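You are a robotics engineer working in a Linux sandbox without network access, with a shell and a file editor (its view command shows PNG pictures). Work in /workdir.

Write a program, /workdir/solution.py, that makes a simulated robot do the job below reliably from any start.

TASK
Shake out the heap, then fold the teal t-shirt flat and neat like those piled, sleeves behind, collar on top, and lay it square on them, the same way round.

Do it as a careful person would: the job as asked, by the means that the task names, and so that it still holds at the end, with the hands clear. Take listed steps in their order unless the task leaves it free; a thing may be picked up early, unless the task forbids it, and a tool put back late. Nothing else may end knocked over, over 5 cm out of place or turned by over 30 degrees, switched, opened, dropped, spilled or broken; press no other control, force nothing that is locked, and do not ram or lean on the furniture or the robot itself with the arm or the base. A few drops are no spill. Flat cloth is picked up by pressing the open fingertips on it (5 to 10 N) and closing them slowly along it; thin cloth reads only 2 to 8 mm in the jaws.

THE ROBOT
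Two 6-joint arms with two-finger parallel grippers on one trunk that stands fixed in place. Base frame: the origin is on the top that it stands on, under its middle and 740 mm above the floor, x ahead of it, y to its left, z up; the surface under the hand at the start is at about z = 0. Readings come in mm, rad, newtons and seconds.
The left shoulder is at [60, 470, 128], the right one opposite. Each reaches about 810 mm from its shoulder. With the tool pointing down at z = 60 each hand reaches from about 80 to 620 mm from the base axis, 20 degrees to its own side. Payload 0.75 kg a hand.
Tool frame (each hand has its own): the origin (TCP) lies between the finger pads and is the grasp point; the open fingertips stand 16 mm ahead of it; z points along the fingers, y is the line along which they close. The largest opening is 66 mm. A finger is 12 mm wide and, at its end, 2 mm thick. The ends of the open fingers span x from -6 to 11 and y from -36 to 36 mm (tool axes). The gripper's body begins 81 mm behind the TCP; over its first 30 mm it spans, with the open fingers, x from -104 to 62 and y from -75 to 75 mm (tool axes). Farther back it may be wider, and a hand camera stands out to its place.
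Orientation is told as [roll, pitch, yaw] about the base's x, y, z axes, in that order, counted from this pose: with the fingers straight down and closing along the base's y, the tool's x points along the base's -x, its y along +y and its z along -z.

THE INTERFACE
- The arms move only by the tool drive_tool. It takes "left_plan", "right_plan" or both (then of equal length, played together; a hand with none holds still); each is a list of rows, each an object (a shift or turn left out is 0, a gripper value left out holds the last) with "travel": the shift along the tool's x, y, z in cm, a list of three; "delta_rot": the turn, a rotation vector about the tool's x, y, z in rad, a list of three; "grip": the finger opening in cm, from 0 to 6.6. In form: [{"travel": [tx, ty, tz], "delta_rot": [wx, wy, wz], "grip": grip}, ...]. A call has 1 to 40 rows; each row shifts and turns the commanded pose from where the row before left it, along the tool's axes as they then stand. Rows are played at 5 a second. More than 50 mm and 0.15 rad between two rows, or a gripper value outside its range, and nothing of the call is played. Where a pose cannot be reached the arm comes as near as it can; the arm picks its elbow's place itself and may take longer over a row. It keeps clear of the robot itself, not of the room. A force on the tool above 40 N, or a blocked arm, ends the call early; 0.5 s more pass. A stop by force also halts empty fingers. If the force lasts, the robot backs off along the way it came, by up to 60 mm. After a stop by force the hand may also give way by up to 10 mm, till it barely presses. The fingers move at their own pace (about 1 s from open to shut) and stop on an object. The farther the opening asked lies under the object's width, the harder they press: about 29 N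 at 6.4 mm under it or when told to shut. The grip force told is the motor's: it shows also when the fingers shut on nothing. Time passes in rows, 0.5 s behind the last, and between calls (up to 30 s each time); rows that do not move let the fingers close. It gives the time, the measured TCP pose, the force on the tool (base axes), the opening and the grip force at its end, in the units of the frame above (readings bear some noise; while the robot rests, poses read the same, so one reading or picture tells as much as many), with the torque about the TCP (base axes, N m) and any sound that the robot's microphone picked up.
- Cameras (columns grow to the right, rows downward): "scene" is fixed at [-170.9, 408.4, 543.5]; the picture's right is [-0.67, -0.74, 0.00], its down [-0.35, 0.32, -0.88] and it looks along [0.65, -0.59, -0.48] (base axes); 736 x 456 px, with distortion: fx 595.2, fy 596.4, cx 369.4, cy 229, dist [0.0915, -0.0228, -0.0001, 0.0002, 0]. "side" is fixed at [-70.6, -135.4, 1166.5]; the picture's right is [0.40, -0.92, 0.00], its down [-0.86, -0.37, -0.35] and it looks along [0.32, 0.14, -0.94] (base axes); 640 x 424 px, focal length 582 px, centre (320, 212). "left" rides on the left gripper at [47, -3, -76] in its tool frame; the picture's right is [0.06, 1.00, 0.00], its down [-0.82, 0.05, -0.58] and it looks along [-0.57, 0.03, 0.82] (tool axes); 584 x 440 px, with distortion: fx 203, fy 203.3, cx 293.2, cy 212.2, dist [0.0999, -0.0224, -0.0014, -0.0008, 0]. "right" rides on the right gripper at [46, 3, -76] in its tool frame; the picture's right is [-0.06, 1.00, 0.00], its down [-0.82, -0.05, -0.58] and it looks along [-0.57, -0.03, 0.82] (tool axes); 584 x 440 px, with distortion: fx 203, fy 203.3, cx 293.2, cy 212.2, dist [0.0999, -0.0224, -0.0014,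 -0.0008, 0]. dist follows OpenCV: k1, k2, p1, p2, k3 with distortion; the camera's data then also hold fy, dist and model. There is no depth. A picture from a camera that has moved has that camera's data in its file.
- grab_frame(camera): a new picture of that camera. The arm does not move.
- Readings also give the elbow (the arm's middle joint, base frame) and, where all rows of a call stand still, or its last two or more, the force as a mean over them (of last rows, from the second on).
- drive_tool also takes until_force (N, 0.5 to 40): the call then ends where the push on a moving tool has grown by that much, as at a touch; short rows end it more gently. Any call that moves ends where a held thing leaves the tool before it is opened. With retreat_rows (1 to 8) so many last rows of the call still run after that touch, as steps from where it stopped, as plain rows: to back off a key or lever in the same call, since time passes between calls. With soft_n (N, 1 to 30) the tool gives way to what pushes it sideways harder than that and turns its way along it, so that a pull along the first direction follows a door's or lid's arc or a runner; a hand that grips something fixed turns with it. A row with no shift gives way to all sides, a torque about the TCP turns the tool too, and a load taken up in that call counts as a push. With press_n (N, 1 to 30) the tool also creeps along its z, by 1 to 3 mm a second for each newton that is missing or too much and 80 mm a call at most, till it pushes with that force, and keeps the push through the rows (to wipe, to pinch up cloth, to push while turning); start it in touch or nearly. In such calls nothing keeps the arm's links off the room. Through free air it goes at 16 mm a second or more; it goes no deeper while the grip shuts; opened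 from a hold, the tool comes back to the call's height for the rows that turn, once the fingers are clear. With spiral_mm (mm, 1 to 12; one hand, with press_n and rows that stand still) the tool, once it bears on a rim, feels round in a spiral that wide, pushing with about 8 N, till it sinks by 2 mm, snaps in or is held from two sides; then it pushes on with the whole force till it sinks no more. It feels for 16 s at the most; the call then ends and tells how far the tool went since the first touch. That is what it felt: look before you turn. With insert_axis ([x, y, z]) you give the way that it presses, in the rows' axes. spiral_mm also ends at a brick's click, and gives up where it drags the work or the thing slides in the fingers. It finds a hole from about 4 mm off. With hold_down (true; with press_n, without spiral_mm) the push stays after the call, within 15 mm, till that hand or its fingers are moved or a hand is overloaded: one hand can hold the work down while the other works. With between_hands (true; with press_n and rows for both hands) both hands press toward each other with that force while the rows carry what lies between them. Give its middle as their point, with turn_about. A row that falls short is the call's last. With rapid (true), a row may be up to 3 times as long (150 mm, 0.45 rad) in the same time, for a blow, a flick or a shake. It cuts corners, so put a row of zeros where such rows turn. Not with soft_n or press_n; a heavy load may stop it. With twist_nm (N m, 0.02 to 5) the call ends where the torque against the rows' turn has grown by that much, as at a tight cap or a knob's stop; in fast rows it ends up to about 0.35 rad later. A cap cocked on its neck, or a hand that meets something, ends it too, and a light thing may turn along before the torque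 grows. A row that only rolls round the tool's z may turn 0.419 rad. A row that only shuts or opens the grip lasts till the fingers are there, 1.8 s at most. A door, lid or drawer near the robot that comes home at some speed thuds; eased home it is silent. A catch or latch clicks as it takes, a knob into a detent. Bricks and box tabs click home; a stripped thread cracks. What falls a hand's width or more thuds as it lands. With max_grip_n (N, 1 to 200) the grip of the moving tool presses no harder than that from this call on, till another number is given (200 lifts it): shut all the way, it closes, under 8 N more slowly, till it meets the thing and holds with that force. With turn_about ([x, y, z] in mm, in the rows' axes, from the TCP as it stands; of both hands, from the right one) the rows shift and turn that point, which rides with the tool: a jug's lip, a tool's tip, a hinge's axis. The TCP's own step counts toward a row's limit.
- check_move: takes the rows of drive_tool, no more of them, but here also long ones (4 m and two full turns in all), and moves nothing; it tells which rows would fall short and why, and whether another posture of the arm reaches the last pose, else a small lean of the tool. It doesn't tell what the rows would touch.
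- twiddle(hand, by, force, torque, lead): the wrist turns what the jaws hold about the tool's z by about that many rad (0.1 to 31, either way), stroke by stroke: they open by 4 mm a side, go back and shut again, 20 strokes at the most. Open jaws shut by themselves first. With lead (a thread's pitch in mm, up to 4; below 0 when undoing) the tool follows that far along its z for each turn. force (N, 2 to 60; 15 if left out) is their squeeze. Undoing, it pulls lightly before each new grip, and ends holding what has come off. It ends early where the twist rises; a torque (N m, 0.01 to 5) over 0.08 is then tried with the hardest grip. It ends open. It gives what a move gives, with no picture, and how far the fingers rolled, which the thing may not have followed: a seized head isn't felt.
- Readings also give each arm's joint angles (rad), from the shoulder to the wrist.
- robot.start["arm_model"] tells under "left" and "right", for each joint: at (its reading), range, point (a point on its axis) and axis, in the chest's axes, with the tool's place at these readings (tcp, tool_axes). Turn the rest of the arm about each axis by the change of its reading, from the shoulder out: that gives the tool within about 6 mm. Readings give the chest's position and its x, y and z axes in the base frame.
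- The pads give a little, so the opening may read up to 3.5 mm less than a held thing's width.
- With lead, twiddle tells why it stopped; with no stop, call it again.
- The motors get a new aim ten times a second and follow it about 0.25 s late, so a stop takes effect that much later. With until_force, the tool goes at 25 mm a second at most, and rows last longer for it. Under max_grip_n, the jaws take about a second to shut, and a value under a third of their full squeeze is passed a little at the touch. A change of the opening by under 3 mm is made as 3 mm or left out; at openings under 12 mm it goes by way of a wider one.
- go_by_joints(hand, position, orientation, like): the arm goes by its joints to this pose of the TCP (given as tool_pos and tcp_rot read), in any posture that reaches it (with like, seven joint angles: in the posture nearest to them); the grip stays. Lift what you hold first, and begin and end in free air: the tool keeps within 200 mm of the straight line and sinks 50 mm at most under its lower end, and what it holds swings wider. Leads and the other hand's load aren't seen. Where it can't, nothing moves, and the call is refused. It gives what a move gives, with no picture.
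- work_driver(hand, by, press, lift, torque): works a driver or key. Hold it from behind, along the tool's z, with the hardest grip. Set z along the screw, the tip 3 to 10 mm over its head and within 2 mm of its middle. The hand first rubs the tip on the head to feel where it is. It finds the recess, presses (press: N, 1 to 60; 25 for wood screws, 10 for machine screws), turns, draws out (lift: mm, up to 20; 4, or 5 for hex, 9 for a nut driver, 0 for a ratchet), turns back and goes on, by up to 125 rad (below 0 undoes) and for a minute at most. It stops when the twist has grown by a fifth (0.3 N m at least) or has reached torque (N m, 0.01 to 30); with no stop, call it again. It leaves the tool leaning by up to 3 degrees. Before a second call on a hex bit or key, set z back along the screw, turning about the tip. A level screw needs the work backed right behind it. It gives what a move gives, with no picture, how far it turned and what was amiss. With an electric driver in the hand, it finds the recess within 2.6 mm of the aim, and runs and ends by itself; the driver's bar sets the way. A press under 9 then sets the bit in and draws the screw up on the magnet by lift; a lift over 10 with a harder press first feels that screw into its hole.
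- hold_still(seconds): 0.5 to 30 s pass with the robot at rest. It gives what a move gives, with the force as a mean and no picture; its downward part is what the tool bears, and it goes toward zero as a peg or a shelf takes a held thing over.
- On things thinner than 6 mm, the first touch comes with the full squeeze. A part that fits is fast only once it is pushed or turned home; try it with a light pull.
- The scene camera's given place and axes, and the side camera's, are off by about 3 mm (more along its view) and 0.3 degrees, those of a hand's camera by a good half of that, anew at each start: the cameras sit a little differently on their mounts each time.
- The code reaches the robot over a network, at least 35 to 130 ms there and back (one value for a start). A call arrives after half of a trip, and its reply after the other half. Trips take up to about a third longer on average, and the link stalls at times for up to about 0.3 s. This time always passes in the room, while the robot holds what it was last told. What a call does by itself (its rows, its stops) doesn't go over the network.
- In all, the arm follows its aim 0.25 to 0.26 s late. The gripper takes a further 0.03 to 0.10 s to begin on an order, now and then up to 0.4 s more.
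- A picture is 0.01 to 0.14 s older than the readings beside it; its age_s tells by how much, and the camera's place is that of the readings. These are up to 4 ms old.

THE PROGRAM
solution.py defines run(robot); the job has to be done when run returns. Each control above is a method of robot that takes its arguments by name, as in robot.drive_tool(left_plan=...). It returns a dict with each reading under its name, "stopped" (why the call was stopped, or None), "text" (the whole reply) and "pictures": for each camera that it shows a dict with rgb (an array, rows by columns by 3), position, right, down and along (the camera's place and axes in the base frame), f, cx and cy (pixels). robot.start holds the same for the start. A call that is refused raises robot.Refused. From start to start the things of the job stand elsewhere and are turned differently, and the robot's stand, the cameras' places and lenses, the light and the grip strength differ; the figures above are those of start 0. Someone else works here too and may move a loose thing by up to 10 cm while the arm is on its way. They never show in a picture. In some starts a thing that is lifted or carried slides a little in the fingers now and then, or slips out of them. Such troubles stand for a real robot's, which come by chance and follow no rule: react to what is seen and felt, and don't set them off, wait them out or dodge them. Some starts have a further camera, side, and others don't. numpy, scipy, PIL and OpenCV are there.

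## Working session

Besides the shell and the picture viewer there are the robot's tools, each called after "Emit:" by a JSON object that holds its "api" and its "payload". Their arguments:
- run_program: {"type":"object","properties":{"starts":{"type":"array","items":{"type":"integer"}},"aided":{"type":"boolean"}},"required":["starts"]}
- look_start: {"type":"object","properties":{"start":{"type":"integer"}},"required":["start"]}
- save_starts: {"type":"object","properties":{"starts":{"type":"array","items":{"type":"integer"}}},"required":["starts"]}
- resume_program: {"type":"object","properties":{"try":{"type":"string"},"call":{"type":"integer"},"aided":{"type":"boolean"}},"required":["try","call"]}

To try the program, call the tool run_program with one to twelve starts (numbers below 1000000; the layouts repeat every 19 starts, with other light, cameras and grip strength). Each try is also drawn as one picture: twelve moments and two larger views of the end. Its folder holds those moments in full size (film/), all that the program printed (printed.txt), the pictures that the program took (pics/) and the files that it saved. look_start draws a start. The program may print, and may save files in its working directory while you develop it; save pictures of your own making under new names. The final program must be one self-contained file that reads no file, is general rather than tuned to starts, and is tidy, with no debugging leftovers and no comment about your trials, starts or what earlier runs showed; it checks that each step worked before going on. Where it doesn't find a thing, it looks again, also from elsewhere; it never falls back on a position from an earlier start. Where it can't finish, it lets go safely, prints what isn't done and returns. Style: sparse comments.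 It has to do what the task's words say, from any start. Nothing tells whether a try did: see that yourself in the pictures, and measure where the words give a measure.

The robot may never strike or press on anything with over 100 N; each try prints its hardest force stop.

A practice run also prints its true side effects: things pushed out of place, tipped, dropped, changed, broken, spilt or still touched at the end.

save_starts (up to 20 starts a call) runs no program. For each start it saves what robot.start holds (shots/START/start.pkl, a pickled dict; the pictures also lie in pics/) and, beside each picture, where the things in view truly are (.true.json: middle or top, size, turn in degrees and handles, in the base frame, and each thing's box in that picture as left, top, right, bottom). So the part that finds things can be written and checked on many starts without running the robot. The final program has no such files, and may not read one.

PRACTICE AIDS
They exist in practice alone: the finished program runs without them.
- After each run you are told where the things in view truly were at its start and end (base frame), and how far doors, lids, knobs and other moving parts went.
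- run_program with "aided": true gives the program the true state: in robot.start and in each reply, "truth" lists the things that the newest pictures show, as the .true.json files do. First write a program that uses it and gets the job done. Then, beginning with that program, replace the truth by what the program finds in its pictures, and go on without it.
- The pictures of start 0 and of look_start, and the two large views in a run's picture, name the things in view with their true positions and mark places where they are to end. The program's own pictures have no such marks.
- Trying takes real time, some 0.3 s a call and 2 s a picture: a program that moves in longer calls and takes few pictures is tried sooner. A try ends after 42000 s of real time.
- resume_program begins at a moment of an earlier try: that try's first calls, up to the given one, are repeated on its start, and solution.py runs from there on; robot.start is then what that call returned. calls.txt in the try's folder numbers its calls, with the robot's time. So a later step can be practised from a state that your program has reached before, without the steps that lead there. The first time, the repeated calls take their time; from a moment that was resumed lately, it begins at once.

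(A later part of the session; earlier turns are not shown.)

```bash
cd /workdir; sed -n 1,420p src/job.py
```

```text
LEANS = grid((-0.9, 0.9), (-0.9, 0.9), (13, 13))
FOLD_GRIP = 58.0


class Grasp:
    """A wish to pinch the cloth at place, closing along a direction; spin is how the hand is to turn afterwards."""

    def __init__(self, place, closing, lean=UPRIGHT, opening=45.0, spin=0.0, leeway=0.6):
        self.place, self.closing, self.lean = place, closing, lean
        self.opening, self.spin, self.leeway = opening, spin, leeway


class Job:
    def __init__(self, robot):
        self.mover = Mover(robot)
        self.go = self.mover.go
        self.arms = self.left, self.right = self.mover.arms
        self.eyes = Eyes(self.mover)
        self.pile = self.sight = self.station = None
        self.twist, self.released = {}, []
        self.lays = self.spreads = 0

    # Looking

    def survey(self):
        views = self.eyes.calibrate()
        views += self.find_pile(views)
        self.table = depth_inside(table_top(views))
        self.sight = Sight(views, 4.0, self.pile)
        self.plan_station()

    def arm_for(self, *points):
        """The arm that reaches all these points most easily."""
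        return min(self.arms, key=lambda arm: max(self.effort(arm, point) for point in points))

    def effort(self, arm, point):
        """Grows from zero where a point on the table is far, behind the mast or close to the arm's base."""
        distance = arm.distance(point)
        past_mast = abs(perp(heading(arm.azimuth(point))) @ arm.shoulder[:2])
        behind = max(95 - past_mast, 0) * (distance > arm.distance((0, 0)) - 10)
        return 0.05 * abs(distance - 400) + max(distance - 590, 0) + 4 * behind + 4 * max(185 - distance, 0)

    def find_pile(self, views, known=None):
        """Find the pile where it is known or among the flowers in views, else look round. Returns the further views."""
        taken = []
        for spot in [None, (450, 200), (450, -250), (-100, 280), (-100, -280), (350, 520), (350, -520)]:
            if spot:
                views = self.eyes.look(spot, [self.arm_for(spot)])
                taken += views
            guesses = [] if known is None or spot else [known]
            for guess in (place for view in views for place in flowers(view, 42.0)):
                if all(norm(guess - other) > 70 for other in guesses):
                    guesses.append(guess)
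            for guess in sorted(guesses, key=lambda guess: fit_pile(views, at(guess, 42.0))[1])[:2]:
                close = self.view_closely(guess)
                taken += close
                flower = locate_flower(close, at(guess, 42.0))
                if flower is not None:
                    pile, cost = fit_pile(close, flower)
                    if cost < 22 and 190 < pile.length < 260 and 150 < pile.width < 215:
                        self.pile = pile
                        return taken
        raise Setback("the pile is not found")

    def view_closely(self, centre):
        arm = self.arm_for(centre)
        other = self.right if arm is self.left else self.left
        if norm(other.tip[:2] - centre) < 400:
            self.rest([other])
        return [view for back, swing in ((130, 0.3), (20, -0.25))
                for view in self.eyes.look(centre, [arm], 290.0, back, swing)]

    def pile_moved(self, sight):
        plain = morph(self.pile.footprint(), cv2.MORPH_ERODE, 14) & ~near(self.pile.flower, 75)
        return area(sight.wood & plain) > 400

    def observe(self, centre=None, height=3.0):
        """Look at the shirt until all of its outline has been seen."""
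        if centre is None:
            centre = self.sight.points.mean(0) if len(self.sight.points) else self.station.place((200, 0))
        views = []
        for back, swing in ((200, 0.0), (260, 0.4), (170, -0.3)):
            views += self.eyes.look(centre, back=back, swing=swing)
            self.sight = Sight(views, height, self.pile)
            if self.pile_moved(self.sight):
                self.find_pile(views)
                self.plan_station()
                self.sight = Sight(views, height, self.pile)
            if len(self.sight.points):
                centre = self.sight.points.mean(0)
                rim = (self.sight.depth < -6) & (self.sight.depth > -16) & (self.table > 0) & self.open_top()
                if area(morph(rim & ~self.sight.seen, cv2.MORPH_OPEN, 2)) < 150:
                    break
        if not len(self.sight.points):
            raise Setback("the shirt is not seen")
        return self.sight

    def open_top(self):
        """The map without the pile and the robot's feet."""
        taken = self.pile.footprint() | near((0, 0), 54)
        for arm in self.arms:
            x, y = arm.shoulder[:2]
            taken |= near((x, y), 105) | (abs(MAP_X - x + 140) < 110) & (abs(MAP_Y - y) < 55)
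        return ~taken

    def plan_station(self):
        """Choose where the shirt is to be spread: clear of all things, and within reach for every fold."""
        room = np.minimum(depth_inside(self.open_top()), depth_inside(~self.pile.footprint()) - 8)
        body = np.r_[SHIRT_OUTLINE, grid((50, 370), (-110, 110), (7, 5)), grid((-12, 20), (-172, 172), (2, 2))]

        def frame(x):
            return Frame(x[:2], x[2] / 300)

        def lying(x):
            points = frame(x).place(body)
            edge, top, free = sample(self.table, points), body[:, 0] > 365, sample(room, points).min()
            overhang = max(10 - edge[top].min(), 0)
            return (3 * max(6 - free, 0) + 0.2 * max(30 - free, 0) + max(20 - edge[~top].min(), 0)
                    + 0.3 * overhang + 0.7 * max(overhang - 55, 0))

        def cost(x):
            return lying(x) + self.awkwardness(frame(x))

        guesses = [(x, y, 300 * angle) for angle in np.arange(-0.9, 0.91, 0.15)
                   for x, y in sorted(grid((20, 160), (-150, 150), (8, 13)), key=lambda p: lying((*p, 300 * angle)))[:16]]
        first = np.array(min(guesses, key=cost))
        best = minimize(cost, first, method="Nelder-Mead",
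                        options=dict(initial_simplex=first + 15 * np.eye(4, 3), maxfev=120, xatol=1, fatol=0.2))
        self.station = frame(best.x)

    def awkwardness(self, frame):
        """How hard it is for the arms to lay and fold a shirt that lies in frame."""
        cost = 0.0
        for (s, half, z), inward, forward, toe in (((-6, 160, 20), 0.42, 0.42, 0.7), ((4, 75, 3), 0.5, 0, 0)):
            poses = {}
            for arm in self.arms:
                tip = at(frame.place((s, half * arm.side)), z)
                lean = forward * frame.along - arm.side * inward * frame.across
                poses[arm] = tip, arm.axes_for(tip, frame.angle - arm.side * (np.pi / 2 + toe), lean)
                cost += 0.3 * max(arm.distance(tip) - 540, 0) + 0.3 * max(240 - arm.distance(tip), 0)
            cost += 2 * max(18 - self.mover.clearance(poses), 0)
        for arm in self.arms:
            cost += 0.4 * max(arm.distance(frame.place((424, 143 * arm.side))) - arm.reach(460) + 10, 0)
            cost += 0.1 * max(arm.distance(frame.place((360, 70 * arm.side))) - 600, 0)
            sleeve = frame.place([(330, 230 * arm.side), (330, -40 * arm.side)])
            cost += 0.1 * min(max(self.effort(a, point) for point in sleeve) for a in self.arms)
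        return cost

    # Handling

    def raise_hand(self, arm):
        """Take a hand up from the table: straight, or else by the way that leaves it the most room."""
        if arm.tip[2] > 135:
            return
        ways = sorted((at(heading(angle), 0.2) for angle in np.arange(8) * np.pi / 4),
                      key=lambda way: -self.mover.clearance({arm: (arm.tip + 50 * way, arm.pose()[1])}))
        for shift in [np.zeros(3)] + [70 * way for way in ways[:3]]:
            try:
                return self.go({arm: [dict(tip=arm.tip + shift), dict(tip=at(arm.tip + shift, 140))]})
            except Setback:
                continue
        raise Setback("a hand cannot be raised")

    def rest(self, arms):
        for arm in arms:
            self.raise_hand(arm)
        self.mover.travel({arm: dict(tip=arm.home, yaw=0.0, lean=UPRIGHT) for arm in arms})

    def floor_at(self, place):
        inside = abs(self.pile.coords(place)) < (self.pile.length / 2 + 10, self.pile.width / 2 + 10)
        return self.pile.height if inside.all() else 0.0

    def room_for(self, arm, tip, axes, opening, others):
        """The least gap from a hand at that pose to the robot, the table and the pile."""
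        body = arm.balls(tip, axes)[1:]
        fingers = np.c_[tip + np.outer((1, -1), axes[:, 1]) * opening / 2, (2, 2)]
        return min(self.mover.clearance({arm: (tip, axes), **others}), gap(fingers, arm.fixed),
                   arm.mast_gap(tip, axes, opening), (body[1:, 2] - body[1:, 3]).min(),
                   self.pile.gap(body if tip[2] > 20 else np.r_[body, fingers]) - 3)

    def unease(self, arm, tip, yaw, lean):
        """Above zero where a pose strains the arm or brings it close to the robot, the table or the pile."""
        axes = arm.axes_for(tip, yaw, lean)
        body, wrist = arm.balls(tip, axes), arm.elbow_and_wrist(tip, axes)[1]
        room = min(gap(body, arm.fixed), (body[2:, 2] - body[2:, 3]).min(), self.pile.gap(body[2:]))
        return (max(14 - room, 0) + 100 * max(arm.strain(tip, axes), 0) + 0.3 * max(120 - arm.distance(wrist), 0)
                + 60 * max(abs(arm.azimuth(wrist)) - 2.75, 0))

    def eased(self, paths):
        """The paths with each hand leaning as near to what is asked as its arm easily can."""
        result = {}
        for arm, path in paths.items():
            state, last, result[arm] = dict(tip=arm.tip, yaw=arm.yaw, lean=arm.lean), UPRIGHT, []
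            for step in path:
                state.update({key: step[key] for key in state if key in step})
                costs = np.linalg.norm(LEANS, axis=1) + 0.7 * np.linalg.norm(LEANS - last, axis=1)
                least = np.inf
                for k in np.argsort(costs):
                    if costs[k] >= least:
                        break
                    cost = costs[k] + 0.1 * self.unease(arm, state["tip"], state["yaw"], state["lean"] + LEANS[k])
                    if cost < least:
                        least, last = cost, LEANS[k]
                result[arm].append(dict(step, lean=state["lean"] + last))
        return result

    def carry(self, paths, **options):
        """Move the hands that hold cloth, and check that they still do."""
        self.go(self.eased(paths), **options)
        self.check_hold(paths)

    def plan_grasps(self, grasps):
        """For each grasp the yaw and lean that keep the hand clear and its fingertips level; and the cost of all."""
        poses, plans, total = {}, {}, 0.0
        for arm, grasp in grasps.items():
            tip, middle = at(grasp.place, self.floor_at(grasp.place)), arm.azimuth(grasp.place) - grasp.spin / 2
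            options = []
            for swerve, tilt in grid((-grasp.leeway, grasp.leeway), (-0.5, 0.5), (7, 5)):
                for offset in wrap(bearing(grasp.closing) + swerve - middle + np.array([np.pi, -np.pi]) / 2):
                    if abs(offset) + abs(grasp.spin) / 2 > 2.8:
                        continue
                    yaw = middle + offset
                    lean = grasp.lean + tilt * heading(yaw)
                    axes = arm.axes_for(tip, yaw, lean)
                    room = self.room_for(arm, tip, axes, grasp.opening, poses)
                    cost = (25 * abs(swerve) + 30 * abs(tilt) + 6 * abs(offset) + 100 * abs(axes[2, 1])
                            + 3 * max(14 - room, 0) + 200 * (room < 2) + 500 * max(arm.strain(tip, axes), 0))
                    options.append((cost, dict(yaw=yaw, lean=lean, grip=grasp.opening), axes))
            if not options:
                return None, np.inf
            cost, plans[arm], axes = min(options, key=lambda option: option[0])
            poses[arm], total = (tip, axes), total + cost
        return plans, total

    def pinch(self, grasps):
        """Press the open fingers on the cloth and shut them, a little farther in if they stay empty."""
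        plans, cost = self.plan_grasps(grasps)
        if cost > 200:
            raise Setback("no room for a hand")
        goals = {arm: dict(tip=arm.home, yaw=0.0, lean=UPRIGHT) for arm in self.arms}
        goals.update({arm: dict(plans[arm], tip=at(grasp.place, self.floor_at(grasp.place) + 135))
                      for arm, grasp in grasps.items()})
        self.mover.travel(goals)
        bared = Sight(self.eyes.glance(list(grasps)), 4.0).wood & (self.sight.depth > 14)
        if area(bared) > 3500 or any(area(bared & near(grasp.place, 60)) > 700 for grasp in grasps.values()):
            raise Setback("the shirt has been moved")
        for attempt in range(3):
            empty = [arm for arm in grasps if not arm.holds()]
            if not empty:
                return
            if attempt:
                self.go({arm: [dict(plans[arm], tip=at(arm.tip, self.floor_at(arm.tip[:2]) + 60))] for arm in empty})
            self.press_and_shut({arm: self.sight.inward(grasps[arm].place, 7 * attempt) for arm in empty}, 9 + 2 * attempt)
        self.check_hold(grasps)

    def press_and_shut(self, spots, force):
        self.go({arm: [dict(tip=at(spot, self.floor_at(spot) + 40), speed=170)] for arm, spot in spots.items()})
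        self.mover.settle(spots, (-5, 9))
        touch, sink, give = {}, {}, {}
        for arm, spot in spots.items():
            if norm(arm.true_tip()[:2] - spot) > 30:
                raise Setback("a hand does not get to its place")
            axes = arm.axes_for(at(spot, 0), arm.yaw, arm.lean)
            sink[arm] = arm.grip / 2 * abs(axes[2, 1])
            # The arm gives way the more, the farther it reaches.
            give[arm] = np.clip(3 * (arm.distance(spot) / 400)**2, 1.3, 6)
            touch[arm] = at(spot, self.floor_at(spot) + 6 - 2 * give[arm] + 6 * abs(axes[2, 0]) + sink[arm])
        self.go({arm: [dict(tip=touch[arm], speed=80)] for arm in spots})
        for _ in range(8):
            light = [arm for arm in spots if arm.force[2] < force]
            if not light:
                break
            self.go({arm: [dict(tip=arm.tip - [0, 0, give[arm] * (0.6 if arm.force[2] > force - 2 else 1)])] for arm in light})
        down = [arm for arm in spots if arm.true_tip()[2] < self.floor_at(spots[arm]) + sink[arm] + 17]
        if not down:
            return
        try:
            self.go({arm: [dict(grip=0, tip=arm.tip - [0, 0, sink[arm]], rows=5), dict(rows=2)] for arm in down})
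        except Setback:
            self.go({arm: [dict(rows=3)] for arm in down})

    def check_hold(self, arms):
        if not all(arm.holds() for arm in arms):
            raise Setback("a hand has no cloth")

    def release(self, ways, sweep=25.0, rise=8.0):
        """Open a little and draw each hand off along its way, which flattens the edge that it held."""
        paths = {}
        for arm, way in ways.items():
            free = (d for d in np.arange(sweep, 0, -5) if arm.mast_gap(arm.tip + at(d * way, 0), arm.pose()[1], 28) > -3)
            shift = way * next(free, 0.0)
            paths[arm] = [dict(tip=arm.tip + at(shift, rise), speed=90), dict(tip=arm.tip + at(shift, 110))]
        try:
            self.go({arm: [dict(grip=28)] + path for arm, path in self.eased(paths).items()})
        except Setback:
            self.go({arm: [dict(grip=28), dict(tip=at(arm.tip, 150))] for arm in ways})

    def spin_between(self, a, b, angle):
        """The turn that brings a line with a on its left and b on its right to lie across angle."""
        return wrap(angle - bearing(perp(b - a)))

    def take_pair(self, grasps):
        """Pinch with both hands; returns the frame between them, whose left is the left hand."""
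        a, b = (grasps[arm].place for arm in self.arms)
        bar = Frame((a + b) / 2, bearing(perp(b - a)))
        self.pinch(grasps)
        self.twist = {arm: round((arm.yaw - bar.angle - np.pi / 2) / np.pi) * np.pi + np.pi / 2 for arm in self.arms}
        return bar

    def abreast(self, frame, half, points, inward=0.5, forward=0.0, toe=0.0):
        """Paths for both hands, side by side across frame, through points of distance and height."""
        return {arm: [dict(tip=at(frame.place((s, arm.side * half)), z),
                           yaw=frame.angle + self.twist[arm] - arm.side * toe,
                           lean=forward * frame.along - arm.side * inward * frame.across) for s, z in points]
                for arm in self.arms}

    def swing_to(self, bar, half, goal, goal_half, heights, from_grasp=False):
        """Paths that turn and carry the line between the hands from bar to goal."""
        count = 1 + int(abs(goal.angle - bar.angle) / 0.4)
        paths = {arm: [] for arm in self.arms}
        for t in np.arange(1, count + 1) / count:
            frame = Frame(bar.origin + t * (goal.origin - bar.origin), bar.angle + t * (goal.angle - bar.angle))
            for arm, (step,) in self.abreast(frame, half + t * (goal_half - half), [(0, np.interp(t, (0, 1), heights))]).items():
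                paths[arm].append(dict(step, lean=arm.lean + t * (step["lean"] - arm.lean)) if from_grasp else step)
        return paths

    def within_reach(self, frame, far, half, height):
        """The greatest distance along frame, up to far, at which both hands can be held at that height."""
        while far > 100 and any(arm.distance(frame.place((far, half * arm.side))) > arm.reach(height) for arm in self.arms):
            far -= 5
        return far

    def roomy(self, distance, half):
        """The station, turned straighter if a hand held high at that distance would be too near its shoulder."""
        frames = [Frame(self.station.origin, share * self.station.angle) for share in np.linspace(1, 0, 21)]
        return next((frame for frame in frames
                     if all(arm.distance(frame.place((distance, half * arm.side))) > 215 for arm in self.arms)), frames[-1])

    def lack(self):
        """How far each hand stays behind when they are to part."""
        return (norm(self.left.tip - self.right.tip) - norm(self.left.true_tip() - self.right.true_tip())) / 2

    def shake_out(self, bar, halves, height):
        """Lift the held cloth to the station, stretch it and shake it. Returns the hands' frame and half distance."""
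        held = norm(self.left.tip - self.right.tip) / 2
        frame = self.roomy(270, halves[-1])
        middle = Frame(frame.place((220, 0)), frame.angle)
        lift = {arm: [dict(tip=at(arm.tip, 130))] for arm in self.arms}
        self.carry(chain(lift, self.swing_to(bar, held, middle, min(halves[0], max(held, 125)), (220, height), True)))
        slack = min(self.lack(), 9)
        for half in halves:
            self.carry(self.abreast(middle, half, [(0, height)]), speed=120)
            if self.lack() - slack > 6.5:
                half -= self.lack() - slack + 3
                break
        shakes = [(55, height - 15), (-55, height - 15), (55, height - 15), (0, height)]
        self.carry(self.abreast(middle, half, shakes), speed=600, rapid=True)
        return middle, half

    def pair_cost(self, a, b):
        """How hard it is to pinch a with the left hand and b with the right."""
        crossing = abs(wrap(bearing(a - b) - np.pi / 2))
        return self.effort(self.left, a) + self.effort(self.right, b) + 400 * max(crossing - 1.75, 0) + 10 * crossing

    def pinchable(self, point):
        return sample(self.table, point) > 5 and min(norm(point) - 85, *(arm.distance(point) - 150 for arm in self.arms)) > 0

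    # Spreading

    def spread(self):
        """Take the cloth by its two farthest ends, shake it and lay its lower part out."""
        points = self.sight.points[(sample(self.table, self.sight.points) > 12)]
        ends = []
        for angle in np.arange(0, 2 * np.pi, np.pi / 18):
            end = extreme(points, heading(angle), 3)
            if self.pinchable(end) and all(norm(end - other) > 12 for other in ends):
                ends.append(end)
        opened = area(self.sight.cloth) > 45000

        def merit(pair):
            # Cloth that lies open is best taken by the ends of one edge, and not where it was just let go.
            a, b = pair
            share = np.mean((points - a) @ perp(b - a) > 0)
            again = sum(norm(end - place) < 70 for end in pair for place in self.released) > 1
            return norm(a - b) - 0.3 * self.pair_cost(a, b) - opened * 400 * min(share, 1 - share) - 300 * again

        pairs = [(a, b) for a in ends for b in ends if norm(a - b) > 130 and self.pair_cost(a, b) < 260]
        pairs.sort(key=merit, reverse=True)
        for a, b in pairs[:10]:
            line, spin = unit(a - b), self.spin_between(a, b, self.station.angle)
            grasps = {arm: Grasp(end - arm.side * 8 * line, perp(line), -arm.side * 0.3 * line, spin=spin)
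                      for arm, end in zip(self.arms, (a, b))}
            if self.plan_grasps(grasps)[1] < 150:
                break
        else:
            return self.pull_out()
        middle, half = self.shake_out(self.take_pair(grasps), (150, 175, 190, 203, 214), 440)
        half = min(half, 200 if abs(self.station.angle) < 0.35 else 180)
        frame = self.roomy(300, half)
        far = self.within_reach(frame, 370, half, 410)
        self.carry(self.abreast(frame, half, [((far + 220) / 2, 435), (far, 405)]), speed=130)
        self.go({arm: [dict(rows=5)] for arm in self.arms})
        self.carry(self.abreast(frame, half, [(far - 120, 320), (65, 100), (65, 70)]), speed=220)
        self.released = [arm.tip[:2] for arm in self.arms]
        self.go({arm: [dict(grip=45), dict(tip=arm.tip + [0, 0, 90])] for arm in self.arms})

    def pull_out(self):
        """With one hand, draw the cloth by an end to where both hands reach it."""
        points = self.sight.points[::7]
        points = points[(sample(self.sight.depth, points) < 14) & [self.pinchable(point) for point in points]]
        if not len(points):
            raise Setback("the shirt is out of reach")
        middle = self.sight.points.mean(0)
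        end = max(points, key=lambda p: norm(p - middle) - 2 * self.effort(self.arm_for(p), p))
        arm = self.arm_for(end)
        self.pinch({arm: Grasp(end, perp(end - middle), leeway=1.5)})
        self.lay_from(arm)
```

```bash
cd /workdir; sed -n 420,811p src/job.py
```

```text
    def lay_from(self, arm):
        """Lay the cloth that hangs from one hand in a line across the station."""
        line = [at(self.station.place((170, v * arm.side)), z) for v, z in ((-130, 470), (-110, 370), (20, 190), (130, 65))]
        self.go({arm: [dict(tip=at(arm.tip, max(arm.tip[2], 250)))]})
        self.go({arm: arm.route(line[0], yaw=arm.azimuth(line[0]), lean=UPRIGHT) + [dict(tip=tip) for tip in line[1:]]})
        self.go({arm: [dict(grip=45), dict(tip=arm.tip + [0, 0, 90])]})

    def find_hem(self):
        """Grasps on the hem's two corners if it shows, else None."""
        frame, misfit = fit_hem(self.sight)
        if misfit > min(7.5 + self.spreads / 2, 10):
            return None
        a, b = self.hem_corners(frame)
        swap = self.pair_cost(b.place, a.place) < self.pair_cost(a.place, b.place)
        return dict(zip(self.arms, (b, a) if swap else (a, b)))

    def hem_corners(self, frame):
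        """Grasps on the left and the right corner of the hem in frame."""
        coords = frame.coords(self.sight.points[sample(self.table, self.sight.points) > 4])
        grasps = []
        for side in (1, -1):
            way = unit((1, -side))
            close = coords[np.linalg.norm(coords - (0, 154 * side), axis=1) < 70]
            if not len(close):
                raise Setback("a corner of the hem is not seen")
            grasps.append(Grasp(frame.place(extreme(close, -way, 3) + 6 * way), frame.place(way) - frame.origin, leeway=0.8))
        return grasps

    def hang(self, hem, frame):
        """Take the hem as near to its corners as there is room, and shake the shirt, ready to be laid along frame.

        Returns the hands' frame, their half distance, and the frame that they have to follow.
        """
        a, b = (hem[arm].place for arm in self.arms)
        half, offset = 146.0, 0.0
        for arm, grasp in hem.items():
            grasp.spin = self.spin_between(a, b, (self.station.angle + frame.angle) / 2)
            for _ in range(12):
                if self.plan_grasps({arm: grasp})[1] < 110:
                    break
                grasp.place, half, offset = grasp.place + 10 * arm.side * unit(b - a), half - 5, offset - 5 * arm.side
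        return *self.shake_out(self.take_pair(hem), (half,), 485), Frame(frame.place((0, offset)), frame.angle)

    def lay_flat(self, hem):
        """Lay the shirt out at the station, from the collar to the hem."""
        middle, half, frame = self.hang(hem, self.station)
        far = self.within_reach(frame, 424, half, 450)
        self.carry(chain(self.swing_to(middle, half, Frame(frame.place((far, 0)), frame.angle), half, (485, 450)),
                         self.abreast(frame, half, [(min(far, 400), 380), (min(far, 330), 290)]),
                         self.abreast(frame, half, [(184, 150)], 0.45, 0.3, 0.2),
                         self.abreast(frame, half, [(72, 60), (30, 24), (20, 15)], 0.42, 0.42, 0.7)), speed=220)
        self.release({arm: unit(arm.side * frame.across - frame.along) for arm in self.arms}, 22, 18)

    def turn_over(self, hem):
        """Set the hem down lengthwise and take it again with the hands exchanged."""
        room = np.minimum(depth_inside(~self.pile.footprint()), self.table)

        def cost(option):
            frame, way = option
            total = 0.5 * np.maximum(20 - sample(room, frame.place(grid((0, 260 * way), (-160, 160)))), 0).mean()
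            for arm in self.arms:
                first, last, again = frame.place([(200 * way, 146 * arm.side), (0, 146 * arm.side), (0, -146 * arm.side)])
                total += (max(arm.distance(first) - arm.reach(450) + 15, 0) + 2 * max(45 - sample(room, last), 0)
                          + max(arm.distance(last) - 680, 0) + 0.5 * self.effort(arm, again))
            return total

        frame, way = min(((Frame((x, y), angle), way) for x in (255, 270, 285, 300) for y in range(-160, 161, 20)
                          for angle in (np.pi / 2, -np.pi / 2) for way in (1, -1)), key=cost)
        middle, half, track = self.hang(hem, frame)
        self.carry(chain(self.swing_to(middle, half, Frame(track.place((200 * way, 0)), frame.angle), half, (485, 450)),
                         self.abreast(track, half, [(way * s, z) for s, z in ((200, 260), (110, 110), (45, 35), (18, 15))], 0.2)),
                   speed=200)
        self.release({arm: -way * frame.along for arm in self.arms}, 22, 18)
        self.observe(frame.place((80 * way, 0)))
        corners = self.hem_corners(Frame(frame.origin, bearing(way * frame.along)))
        self.lay_flat(dict(zip(self.arms, corners[::-way])))

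    def shirt_frame(self):
        """Where the shirt lies if its body is spread flat, else None."""
        middle = self.sight.points.mean(0)
        guesses = [Frame(middle - 215 * heading(angle), angle) for angle in self.station.angle + np.array([-0.3, 0, 0.3])]
        frame, _ = fit_outline(self.sight.depth, BODY_OUTLINE[BODY_OUTLINE[:, 0] < 240], guesses)
        body = self.on_table(frame, np.r_[BODY_OUTLINE, grid((280, 340), (-160, 160), (3, 2))])
        missing = -sample(self.sight.depth, frame.place(body)) > np.where(body[:, 0] < 240, 16, 32)
        return frame if missing.sum() < 2 and norm(frame.origin - self.station.origin) < 50 else None

    def sleeves_out(self, frame):
        sleeves = [(s, side * v) for s, v in ((280, 170), (320, 174), (360, 155)) for side in (1, -1)]
        return (sample(self.sight.depth, frame.place(self.on_table(frame, np.array(sleeves)))) > -3).all()

    def on_table(self, frame, coords):
        return coords[sample(self.table, frame.place(coords)) > 8]

    # Folding

    def crease_excess(self, frame, side, rows):
        """While a flap is held: how much too far out its crease lies at these rows."""
        sight = Sight(self.eyes.glance(self.arms), 7.0, self.pile, 2.5)
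        slide = median_seen(edges(sight, frame, -side, rows) - edges(self.sight, frame, -side, rows), 0.0)
        return median_seen(edges(sight, frame, side, rows) + np.clip(slide, -5, 25) - self.pile.crease(), 0.0)

    def fold_over(self, frame, side, start, end, arc, rows=None):
        """Pinch the cloth's edge at start, lay it over on end, and draw it on until the crease at rows is in place."""
        room = end[1] + self.pile.crease() - 25
        start, end = frame.place(np.multiply([start, end], (1, side)))
        arm, way = self.arm_for(start, end), unit(end - start)
        self.pinch({arm: Grasp(start, way, spin=wrap(arm.azimuth(start) - arm.azimuth(end)), leeway=1.2)})
        self.carry({arm: [dict(tip=at(start + (end - start) * (1 - np.cos(np.pi * t)) / 2,
                                      4 + 13 * t + arc * np.sin(np.pi * t * 0.9999)**0.8), lean=-0.5 * t * way)
                          for t in np.arange(1, 7) / 6]}, speed=160)
        room = min(room, 60)
        while rows is not None and (pull := min(1.8 * self.crease_excess(frame, side, rows), 30, room)) > 5:
            self.carry({arm: [dict(tip=arm.tip - at(side * pull * frame.across, 0)), {}]}, speed=80)
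            room -= pull
        self.release({arm: -side * frame.across})

    def next_fold(self, frame, side, hem_folded):
        """What is to be folded over next on that side, as the arguments of fold_over; None if it is all in."""
        half = self.pile.width / 2
        coords = frame.coords(self.sight.points) * (1, side)
        sleeve = borders(coords, 306, 324)[1]
        if sleeve > half + 40:
            start = np.array([315, sleeve - 8])
            while start[1] > 150 and not self.pinchable(frame.place(start * (1, side))):
                start[1] -= 4
            end = np.array([315, 2 * half + 20 - start[1]])
            return start, end, min(95, 0.55 * (start[1] - end[1])), CHEST_ROWS
        out = coords[(coords[:, 1] > half + (20 if hem_folded else 8)) & (coords[:, 0] < 110)]
        if len(out) > 15:
            start = extreme(out, (-0.6, 1)) + (5, -7)
            end = np.array([14, min(2 * half - start[1], start[1] - 50)])
            return start, end, 0.4 * (start[1] - end[1]), HEM_ROWS
        out = coords[(coords[:, 1] > half + 20) & (sample(self.table, self.sight.points) > 15)]
        if len(out) > 15:
            start = extreme(out, (0, 1)) - (0, 6)
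            end = np.array([start[0], min(2 * half - start[1], start[1] - 50)])
            return start, end, 0.4 * (start[1] - end[1]), None
        return None

    def fold_side(self, frame, side):
        """Fold a side on to the back: first by its sleeve, then by its hem, then by whatever still sticks out."""
        opposite, hem_folded = edges(self.sight, frame, -side, SIDE_ROWS), False
        for _ in range(5):
            fold = self.next_fold(frame, side, hem_folded)
            if fold is None:
                break
            try:
                self.fold_over(frame, side, *fold)
                hem_folded |= fold[-1] is HEM_ROWS
            except Setback as setback:
                print(setback)
                self.recover()
            frame = follow(self.observe(frame.place((220, 0)), 5.0), frame, -side, opposite)
        return frame

    def fold_sides(self, frame):
        """Fold both sides with their sleeves on to the back, the second one along the first."""
        frame = self.fold_side(frame, 1)
        crease = self.pile.crease()
        frame = follow(self.sight, frame, 1, np.clip(edges(self.sight, frame, 1, SIDE_ROWS), crease, crease + 8))
        return self.fold_side(frame, -1)

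    def strip_frame(self, frame):
        """Where the shirt lies, at about frame, with its sides folded."""
        coords = frame.coords(self.sight.points)
        low, high = (frame.place((s, borders(coords, s - 50, s + 50).mean())) for s in (80, 330))
        strip = Frame(low, bearing(high - low))
        coords = strip.coords(self.sight.points)
        if np.ptp(coords[:, 0]) < 360 or np.ptp(coords[:, 1]) > self.pile.width + 55:
            raise Setback("the sides have come undone")
        return Frame(strip.place((borders(coords[:, ::-1], -70, 70)[0], 0)), strip.angle)

    def end_grasp(self, strip, arm):
        """A grasp on the strip's hem end, moved to its corner where the mast is in the way."""
        coords = strip.coords(self.sight.points)
        edge = borders(coords, 15, 50)[int(arm.side > 0)]
        for inset, slant, opening in ((24, 0, 45), (18, 0.3, 40), (13, 0.55, 40), (8, 0.8, 40), (7, 1.2, 36)):
            v, closing = edge - inset * arm.side, heading(strip.angle - arm.side * slant)
            spot = strip.place((borders(coords[:, ::-1], v - 9, v + 9)[0] + 4 + 7 * slant, v))
            grasp = Grasp(spot, closing, -0.5 * arm.side * perp(closing), opening, leeway=0.2)
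            if self.plan_grasps({arm: grasp})[1] < 50:
                break
        return grasp

    def fold_half(self, strip, length):
        """Fold the hem up to the collar; returns the packet's frame, from the middle of its fold to the collar."""
        grasps = {arm: self.end_grasp(strip, arm) for arm in self.arms}
        grips = [strip.coords(grasps[arm].place)[1] for arm in self.arms]
        half = min((grips[0] - grips[1]) / 2, 76)
        offset = np.mean(grips) - borders(strip.coords(self.sight.points), 15, 50).mean()
        self.take_pair(grasps)

        def beside(points, forward=0.0):
            return self.abreast(Frame(strip.place((0, offset)), strip.angle), half, points, 0.5, forward)

        collar = SHIRT_LENGTH - 10
        while collar > 310 and (sample(self.table, strip.place((collar, 0))) < 15 or
                                any(arm.distance(strip.place((collar - 48, half * arm.side))) > 675 for arm in self.arms)):
            collar -= 5
        # Lifting the hem steeply draws the collar in, to where it lies on the table and within reach.
        lift = 158 + 1.15 * (378 - collar)
        top = collar - 245
        self.carry(beside([(25, 60), (45, lift), ((45 + top) / 2, max(lift, 145)), (top, 170)]), speed=150)
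        coords = strip.coords(Sight(self.eyes.glance(self.arms), 4.0, self.pile).points)
        coords = coords[(abs(coords[:, 1]) < 130) & (coords[:, 0] > collar - 140)]
        if len(coords) > 500 and abs(coords[:, 0].max() - collar) < 65:
            collar = np.mean([extreme(coords[coords[:, 1] * side > 20], (1, 0))[0] + 2 for side in (1, -1)])
            strip = Frame(strip.place((0, np.clip(borders(coords, collar - 85, collar - 35).mean(), -20, 20))), strip.angle)
        end = collar - 2 * length + 392
        self.carry(chain(beside([(end - 115, 155), (end - 50, 100)], -0.15), beside([(end - 12, 50), (end, 28)], -0.3)),
                   speed=170)
        self.release({arm: strip.along for arm in self.arms})
        return self.packet_frame(Frame(strip.place((collar - length, 0)), strip.angle))

    def packet_frame(self, guess):
        """Look at the packet that lies at about guess. Its frame starts at the middle of its fold and points to the collar."""
        coords = guess.coords(self.observe(guess.place((110, 0)), 12.0).points)
        fold = borders(coords[:, ::-1], -50, 50)[0]
        low, high = (guess.place((fold + s, borders(coords, fold + s - 25, fold + s + 25).mean())) for s in (40, 150))
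        angle = guess.angle + wrap(bearing(high - low) - guess.angle) / 2
        return Frame(low - 40 * heading(angle), angle)

    # Stacking

    def aim(self):
        """Where the packet is to lie: square on the pile, but clear of the arms' bases."""
        shift = np.zeros(2)
        for arm in self.arms:
            nearest = min(map(arm.distance, self.pile.corners()))
            shift += unit(self.pile.origin - arm.shoulder[:2]) * np.clip(120 - nearest, 0, 10)
        return Frame(self.pile.place((self.pile.length / 2, 0)) + shift, self.pile.angle)

    def flipping(self, packet):
        """Paths on which both hands take the packet by its fold to hang before the pile, and then lay it on."""
        aim, top = self.aim(), self.pile.height
        aim = Frame(aim.origin, packet.angle + wrap(aim.angle - packet.angle))
        lift = self.abreast(packet, FOLD_GRIP, [(15, 75), (35, 140), (60, 200), (80, 260), (80, top + 255)])
        swing = self.swing_to(Frame(packet.place((80, 0)), packet.angle), FOLD_GRIP,
                              Frame(aim.place((-245, 0)), aim.angle), FOLD_GRIP, (top + 255, top + 255))
        lower = chain(self.abreast(aim, FOLD_GRIP, [(-245, top + 203), (-215, top + 190), (-160, top + 154)]),
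                      self.abreast(aim, FOLD_GRIP, [(-105, top + 99)], 0.5, -0.15),
                      self.abreast(aim, FOLD_GRIP, [(-60, top + 44), (-35, top + 18)], 0.5, -0.3))
        return chain(lift, swing), lower

    def both_can_stack(self, packet):
        self.twist = {arm: -arm.side * np.pi / 2 for arm in self.arms}
        paths = self.eased(chain(*self.flipping(packet)))
        return abs(wrap(self.pile.angle - packet.angle)) < 1.6 and self.mover.allows(paths) and all(
            self.unease(arm, step["tip"], step["yaw"], step["lean"]) < 6 and norm(step["tip"][:2]) > 110
            and arm.distance(step["tip"]) < arm.reach(step["tip"][2]) + 5 for arm, path in paths.items() for step in path)

    def stack_with_both(self, packet):
        """Lift the packet by both ends of its fold and lay it face up on the pile."""
        self.take_pair({arm: Grasp(packet.place((8, FOLD_GRIP * arm.side)), packet.along, -0.5 * arm.side * packet.across,
                                   spin=wrap(self.pile.angle - packet.angle), leeway=0.2) for arm in self.arms})
        bring, lower = self.flipping(packet)
        self.carry(chain(bring, {arm: [dict(rows=3)] for arm in self.arms}), speed=150)
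        self.spy("hang", self.left)
        self.carry(lower, speed=120)
        self.release({arm: self.pile.along for arm in self.arms})

    def stack_with_one(self, packet):
        """Lift the packet by the middle of its fold and lay it face up on the pile."""
        aim, spot = self.aim(), packet.place((23, 0))
        path = [dict(tip=at(aim.place((s, 0)), self.pile.height + z), lean=-lean * aim.along)
                for s, z, lean in ((-274, 260, 0), (-274, 185, 0), (-229, 175, 0), (-169, 140, 0.1), (-114, 90, 0.3),
                                   (-69, 40, 0.6), (-44, 16, 0.6))]
        arm = self.arm_for(spot, path[-1]["tip"], aim.place((-180, 0)))
        drift = arm.azimuth(path[-1]["tip"]) - arm.azimuth(spot)
        spin = wrap(aim.angle - packet.angle - drift)
        # A deep pinch raises a ridge that keeps the hanging packet flat.
        self.pinch({arm: Grasp(spot, packet.along, opening=OPEN, spin=spin, leeway=0.0)})
        self.carry({arm: [dict(tip=at(packet.place((s, 0)), z)) for s, z in ((30, 75), (55, 130), (85, 180), (130, 290))]},
                   speed=150)
        self.carry({arm: arm.route(path[0]["tip"], yaw=arm.yaw + drift + spin, lean=UPRIGHT) + [dict(rows=3)]}, speed=150)
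        self.spy("hang", arm)
        self.carry({arm: path[1:]}, speed=120)
        self.release({arm: aim.along}, 30)

    def smooth(self, spots):
        """At each spot along the pile's middle, set the fingertips down and part them to flatten the cloth."""
        arm = self.arm_for(*(self.pile.place((s, 0)) for s in spots))
        for s in spots:
            place = self.pile.place((s, 0))
            plans, cost = self.plan_grasps({arm: Grasp(place, self.pile.across, opening=12.0, leeway=0.15)})
            if cost > 200:
                continue
            self.mover.travel({arm: dict(plans[arm], tip=at(place, 140))})
            self.go({arm: [dict(tip=at(place, self.pile.height + 8), speed=90)]})
            for _ in range(6):
                if arm.force[2] > 6:
                    break
                self.go({arm: [dict(tip=arm.tip - [0, 0, 3])]})
            self.go({arm: [dict(grip=OPEN, rows=7), dict(tip=at(place, 140))]})

    def stack(self, packet, both):
        if both and self.both_can_stack(packet):
            self.stack_with_both(packet)
        else:
            self.stack_with_one(packet)
            self.spy("final", None)
            self.smooth((-20, -65))

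    # The whole job

    def recover(self):
        """After a setback, put down what is still held and get the hands up."""
        holding = [arm for arm in self.arms if arm.holds() and arm.tip[2] > 120]
        try:
            if len(holding) == 1:
                self.let_go([arm for arm in self.arms if arm not in holding])
                self.rest([arm for arm in self.arms if arm not in holding])
                self.lay_from(holding[0])
            elif holding:
                bar = Frame((self.left.tip + self.right.tip)[:2] / 2, bearing(perp(self.right.tip - self.left.tip)))
                half, height = norm(self.left.tip - self.right.tip) / 2, self.left.tip[2]
                goal = Frame(self.station.place((180, 0)), self.station.angle)
                self.carry(chain(self.swing_to(bar, half, goal, half, (height, height)), self.abreast(goal, half, [(-80, 80)])))
        except Setback as setback:
            print(setback)
        self.let_go(self.arms)

    def let_go(self, arms):
        self.go({arm: [dict(grip=max(arm.grip, 40), rows=3)] for arm in arms})
        for arm in arms:
            self.raise_hand(arm)

    def advance(self):
        """Look at the shirt and do what comes next. True once it lies folded on the pile."""
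        self.observe()
        frame, hem = self.shirt_frame(), self.find_hem()
        face_up = area(self.sight.white & self.sight.cloth) > 1000
        if frame and not face_up and (self.sleeves_out(frame) or self.lays > 1 or not hem):
            self.lays = 0
            frame = self.fold_sides(frame)
            both = self.both_can_stack(Frame(frame.place((190, 0)), frame.angle))
            for attempt in range(3):
                strip = self.strip_frame(frame)
                try:
                    packet = self.fold_half(strip, self.pile.length - 12 * both)
                    break
                except Setback as setback:
                    if attempt == 2:
                        raise
                    print(setback)
                    self.recover()
                    self.observe(frame.place((220, 0)), 5.0)
            self.find_pile(self.sight.views, self.pile.flower)
            self.stack(packet, both)
            return True
        self.lays += 1
        if hem and face_up and area(self.sight.cloth) > 100000 and self.station.coords(hem[self.left].place)[0] < 120:
            self.lays = 1
            self.turn_over(hem)
        elif hem and self.lays < 5:
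            self.lay_flat(hem)
        else:
            self.lays = 0
            self.spread()
            self.spreads += 1
        return False


def chain(*paths):
    return {arm: [step for path in paths for step in path[arm]] for arm in paths[0]}


def run(robot):
    job = Job(robot)
    for _ in range(ROUNDS):
        try:
            if job.station is None:
                job.survey()
            if job.advance():
                break
        except Setback as setback:
            print(setback)
            attempt(job.recover)
    else:
        print("Not done: the shirt does not lie neatly folded on the pile.")
    attempt(lambda: job.rest(job.arms))


def attempt(step):
    try:
        step()
    except Setback as setback:
        print(setback)


ROUNDS = 9
```

```bash
cd /workdir; cat src/dbg.py; cat src/e22.py; cat ed.py; cat fin.py; cat seq.py; cat fake4.py
```

```text
import time, pickle, traceback, functools
T0=time.time();N=[0]
np.set_printoptions(precision=1,suppress=True,linewidth=250)
def log(*a):
    with open('log.txt','a') as f: print(*a,file=f)
def _fmt(x):
    if isinstance(x,Pile): return f'Pile({x.origin},{np.degrees(x.angle):.1f},{x.length:.0f}x{x.width:.0f}x{x.height:.0f},fl {x.flower})'
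    if isinstance(x,Frame): return f'Frame({x.origin},{np.degrees(x.angle):.1f})'
    if isinstance(x,Grasp): return f'G({x.place},{np.degrees(bearing(x.closing)):.0f},sp {x.spin:.1f})'
    if isinstance(x,Arm): return x.name
    if isinstance(x,dict): return '{'+', '.join(f'{_fmt(k)}:{_fmt(v)}' for k,v in x.items())+'}'
    if isinstance(x,(list,tuple)): return '['+', '.join(_fmt(v) for v in x[:4])+']' if not(len(x) and isinstance(x[0],View)) else f'{len(x)} views'
    if isinstance(x,float): return f'{x:.2f}'
    return str(x) if not isinstance(x,Sight) else f'Sight({area(x.cloth):.0f},white {area(x.white&x.cloth):.0f})'
def _pack(views): return [dict(v.__dict__,rgb=cv2.imencode('.jpg',v.rgb[...,::-1],[1,97,cv2.IMWRITE_JPEG_SAMPLING_FACTOR,cv2.IMWRITE_JPEG_SAMPLING_FACTOR_444])[1]) for v in views]
def dump(tag,views,job,**k):
    N[0]+=1;log('  dump',N[0],tag,'calls',CALLS[0])
    pickle.dump(dict(views=_pack(views),pile=job.pile and job.pile.__dict__,station=job.station and job.station.__dict__,**k),open(f'{N[0]:02d}_{tag}.pkl','wb'))
def save_state(job):
    pickle.dump(dict(arms=[(a.errors,a.mount) for a in job.arms],atlas=[x.astype(np.float16) for x in job.eyes.atlas],table=job.table>0,pile=job.pile.__dict__,station=job.station.__dict__),open('state.pkl','wb'))
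def _wrap(cls,name,after=None):
    f=getattr(cls,name)
    @functools.wraps(f)
    def g(self,*a,**k):
        log(f'> {name} call {CALLS[0]}',_fmt(a)[:230]) if name not in('plan_grasps','find_hem','shirt_frame') else 0
        try: r=f(self,*a,**k)
        except Setback as e:
            if not getattr(e,'said',0): log('  SETBACK',name,e);e.said=1
            raise
        if r is not None: log(f'< {name}',_fmt(r)[:230])
        if after: after(self,r)
        return r
    setattr(cls,name,g)
def _surveyed(j,r):
    log('pile',_fmt(j.pile),'station',_fmt(j.station),*[(np.degrees(a.errors[:6]),a.errors[6:]) for a in j.arms]);dump('survey',j.sight.views,j,height=4.);save_state(j)
_wrap(Job,'survey',_surveyed)
_wrap(Job,'observe',lambda j,r:dump('look',r.views,j,height=r.height))
_wrap(Job,'view_closely',lambda j,r:dump('close',r,j,height=30.))
_wrap(Job,'crease_excess',lambda j,r:dump('hold',LAST[0].views,j,height=7.))
for _n in 'both_can_stack smooth find_pile hem_corners spread pull_out lay_from find_hem lay_flat turn_over shirt_frame fold_over fold_side fold_sides strip_frame sleeves_out fold_half stack recover pinch plan_grasps'.split(): _wrap(Job,_n)
_si=Sight.__init__
def _si2(self,views,height,pile=None,*a): _si(self,views,height,pile,*a);self.height=height;LAST[:]=[self]
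LAST=[]
Sight.__init__=_si2
_reg=register
def register(*a,**k):
    r=_reg(*a,**k);REG.append(f'{len(r[1])}({norm(r[0][:3])*1000:.0f},{norm(r[0][3:]):.1f})' if r else '-');return r
REG=[];CALLS=[0]
class Spy:
    def __init__(s,r): s.r=r;s.start=r.start;s.Refused=r.Refused;s.job=None
    def grab_frame(s,**k): CALLS[0]+=1;return s.r.grab_frame(**k)
    def __getattr__(s,n): return getattr(s.r,n)
    def drive_tool(s,**k):
        CALLS[0]+=1;r=s.r.drive_tool(**k)
        odd=[l for l in r['text'].split('\n') if not l.startswith(('time','left_','right_','chest','left joints','right joints','stops so'))]
        if odd: log('  TEXT',CALLS[0],len(next(iter(k.values()))),'rows',*odd)
        return r
_go=Mover.go
def _go2(self,paths,*a,**k):
    if REG: log('  reg',*REG);REG.clear()
    try: return _go(self,paths,*a,**k)
    finally:
        r=self.reply
        log(f"  go {CALLS[0]} t{r['time']:.0f} real {time.time()-T0:.0f} {(r['stopped'] or '')[:90]}",*[f"| {a.name[0]} {a.tip.round()} e {(a.true_tip()-a.tip).round()} F {a.force.round()} o {a.opening}" for a in paths])
Mover.go=_go2
def print(*a,file=None,_p=print):
    if file: _p(*a,file=file)
    else: _p(*a);log('PRINT',*a)
_run=run
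def run(robot):
    import os;log('cwd',os.getcwd())
    try: (globals().get('experiment') or _run)(Spy(robot))
    except Exception: log(traceback.format_exc());raise

def _spy(self,tag,arm):
    if tag=='final': return final(self)
    log('  spy',tag,arm.name,'lean',arm.lean,'z axis',arm.reading[1][:,2]*10,'x axis',arm.reading[1][:,0]*10,'along',self.pile.along*10,'tip',self.pile.coords(arm.true_tip()[:2]))
    peek(self,tag,['scene','side'] if self.eyes.overhead else ['scene'])
Job.spy=_spy
_st=Job.stack
def _stack(self,*a):
    _st(self,*a)
    c=self.pile.origin;a=self.arm_for(c)
    dump('final',[v for back,swing in ((130,.3),(20,-.25),(40,.3)) for v in self.eyes.look(c,[a],250.,back,swing)],self,height=50.)
Job.stack=_stack


def resumed(robot,run):
    s0=pickle.load(open('/workdir/shots/0/start.pkl','rb'));st=pickle.load(open(f'/workdir/runs/{run}/state.pkl','rb'))
    r=robot.hold_still(seconds=0.5)
    robot.start=dict(s0,**{k:v for k,v in r.items() if k!='pictures'})
    j=Job(robot)
    for a,(e,m) in zip(j.arms,st['arms']):
        a.errors,a.mount=e,m;a.adopt(a.true_tip(),a.reading[1])
    j.eyes.atlas=tuple(x.astype(np.float32) for x in st['atlas']);j.table=depth_inside(st['table'])
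    j.pile=object.__new__(Pile);j.pile.__dict__.update(st['pile']);j.station=Frame(st['station']['origin'],st['station']['angle'])
    return j
def peek(j,tag,cams):
    N[0]+=1
    for c in cams: cv2.imwrite(f'p{N[0]:02d}_{tag}_{c}.jpg',j.mover.robot.grab_frame(camera=c)['pictures'][c]['rgb'][...,::-1])
def watch(j,arm,place,target,lean=.5):
    d=np.asarray(target,float)-np.asarray(place[:2],float)
    j.mover.travel({arm:dict(tip=np.array(place,float),yaw=arm.azimuth(place)+wrap(bearing(d)-arm.azimuth(place)),lean=unit(d)*lean,grip=OPEN)})
def final(j):
    c=j.pile.origin;a=j.arm_for(c)
    dump('final',[v for back,swing in ((130,.3),(20,-.25)) for v in j.eyes.look(c,[a],250.,back,swing)],j,height=50.)

def experiment(robot):
    j=Job(robot) if 'arm_model' in robot.start else resumed(robot,'024_start38');m=j.mover;rng=np.random.default_rng(1);out=[]
    for a in j.arms: a.errors[:]=0;a.adopt(*a.reading)
    m.travel({a:dict(tip=a.home,yaw=0.,lean=UPRIGHT) for a in j.arms})
    for r in j.arms[:1]:
      for kind,n in (('mast',700),('base',500)):
        k=0
        while k<n:
            if kind=='mast': b=rng.uniform(-.6,2.6)*r.side;c=np.zeros(2);place=heading(b)*rng.uniform(80,220);z=rng.choice([5.,20.,60.,140.,260.,300.])
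            else: b=rng.uniform(-2.9,.4)*r.side;c=r.shoulder[:2];place=c+heading(b)*rng.uniform(130,290);z=rng.choice([20.,60.,140.,260.,300.])
            yaw=r.azimuth(place)+rng.uniform(-2.7,2.7);lean=heading(rng.uniform(0,6.3))*rng.uniform(0,.7);tip=at(place,z)
            axes=r.axes_for(tip,yaw,lean);cl=gap(r.balls(tip,axes),r.fixed)
            if not -25<cl<(35 if kind=='mast' else 70): continue
            k+=1;st=r.state();rows=[]
            for step in (dict(tip=at(r.shoulder[:2]+heading(r.azimuth(place)/2)*300,300),yaw=yaw/2),dict(tip=at(place+heading(b)*110,z+30),yaw=yaw,lean=lean),dict(tip=tip)):
                rr,poses,s2=r.leg(step,1);rows+=rr;r.restore(s2)
            pose=r.command;r.restore(st)
            try: t=robot.check_move(**{r.name+'_plan':rows})['text']
            except robot.Refused as e: t='refused '+str(e)
            out.append((r.name,kind,pose,t))
    pickle.dump(out,open('mast.pkl','wb'))
class Ed:
    def __init__(s,p): s.p='/workdir/src/'+p+'.py';s.s=open(s.p).read()
    def rep(s,a,b,n=1):
        assert a in s.s,a
        s.s=s.s.replace(a,b,n);s.save()
    def between(s,a,b,new):
        i=s.s.index(a);j=s.s.index(b,i);s.s=s.s[:i]+new+s.s[j:];s.save()
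    def save(s): open(s.p,'w').write(s.s)
"""final states, large, with measures. fin.py zoom cols run..."""
from dv import *
from multiprocessing import Pool
z=float(sys.argv[1]);cols=int(sys.argv[2])
def one(f):
    d=load(f);p=d['pile'];fr=S.Frame(p.origin,p.angle+np.pi)
    vs=[v for v in d['views'] if v.focal[0]<260]
    sv=np.stack(np.meshgrid(np.arange(165,-165,-1/z),np.arange(150,-150,-1/z),indexing='ij'),-1)
    px=lambda c:(int((150-c[1])*z),int((165-c[0])*z))
    ims=[]
    s=S.Sight(d['views'],38.);c=fr.coords(MAPS(s,p))
    fl=S.locate_flower(vs,S.at(p.flower,58.))
    ext=[c[:,0].max()-p.length/2,-c[:,0].min()-p.length/2,c[:,1].max()-p.width/2,-c[:,1].min()-p.width/2]
    txt=f[5:-13]+' c%.0f f%.0f l%.0f r%.0f'%tuple(ext);t2='none' if fl is None else 'fl %.0f %.0f z%.0f'%(*(fr.coords(fl[:2])-fr.coords(p.flower)),fl[2])
    print(txt,t2,'pile %.0fx%.0f'%(p.length,p.width))
    for v in sorted(vs,key=lambda v:S.norm(v.position[:2]-p.origin))[:int(os.environ.get('V',1))]:
        P=np.pad(fr.place(sv),((0,0),(0,0),(0,1)),constant_values=56.)
        im=cv2.remap(v.rgb,v.project(P).astype(np.float32),None,cv2.INTER_CUBIC)
        im=np.clip(im*(125/np.percentile(im[S.is_teal(im)][:,1],60)),0,255).astype(np.uint8)
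        cv2.rectangle(im,px((p.length/2,p.width/2)),px((-p.length/2,-p.width/2)),(255,0,0),1);cv2.circle(im,px(fr.coords(p.flower)),3,(255,0,0),-1)
        cv2.putText(im,txt,(3,12),0,.42,(255,255,255),1);cv2.putText(im,t2,(3,26),0,.42,(255,255,255),1);ims.append(im)
    return np.hstack(ims)
def MAPS(s,p): return S.MAP_XY[s.cloth&S.near(p.origin,260)]
fs=[f for a in sys.argv[3:] for r in sorted(glob.glob('runs/'+a)) for f in sorted(glob.glob(r+'/*_final.pkl'))[-int(os.environ.get('K',1)):]]
sheet(Pool(2).map(one,fs),cols)
"""one row per try: all looks, small.  seq.py RUN zoom starts..."""
from dv import *
from multiprocessing import Pool
run,z=sys.argv[1],float(sys.argv[2]);N=int(os.environ.get('N',9));F=int(os.environ.get('F',1));fit=int(os.environ.get('FIT',290))
def one(f):
    return draw(f,z,fit=fit) if f else np.zeros((4,4,3),np.uint8)
fs=[]
for s in sys.argv[3:]:
    g=sorted(glob.glob(f'runs/{run}_start{s}/*_look.pkl'));g=g[F:F+N] if F>=0 else g[-N:];fs+=g+[None]*(N-len(g))
sheet(Pool(2).map(one,fs),N)
from fake import *
import re
np.set_printoptions(precision=1,suppress=True)
for r in [f for a in sys.argv[1:] for f in sorted(glob.glob('runs/'+a))]:
    last=None
    for l in open(r+'/log.txt'):
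        if l.startswith('  dump') and ' look ' in l: last=int(l.split()[1])
        if l.startswith(('< fold_half','> fold_sides')):
            n=[float(x) for x in re.findall(r'-?\d+\.?\d*',l.split('Frame')[1])];p=S.Frame(n[:2],np.radians(n[2]))
            j=job_from(f'{r}/{last:02d}_look.pkl');j.observe=lambda *a:j.sight;j.spy=lambda *a:0
            for a,(e,m) in zip(j.arms,pickle.load(open(r+'/state.pkl','rb'))['arms']): a.errors=e;a.adopt(a.true_tip(),a.reading[1])
            try:
                if l[0]=='<': b=j.both_can_stack(p);j.stack(p,b);print(r,'stack ok',b)
                else:
                    for side in(1,-1):
                        f=j.next_fold(p,side,False);j.fold_over(p,side,*f)
                    g=S.follow(j.sight,p,1,158.);print(r,'sides ok',p.coords(g.origin),round(g.angle-p.angle,3))
            except S.Setback as e: print(r,e,[x.name+':'+str(x.lineno) for x in traceback.extract_tb(e.__traceback__)][0:4])
```

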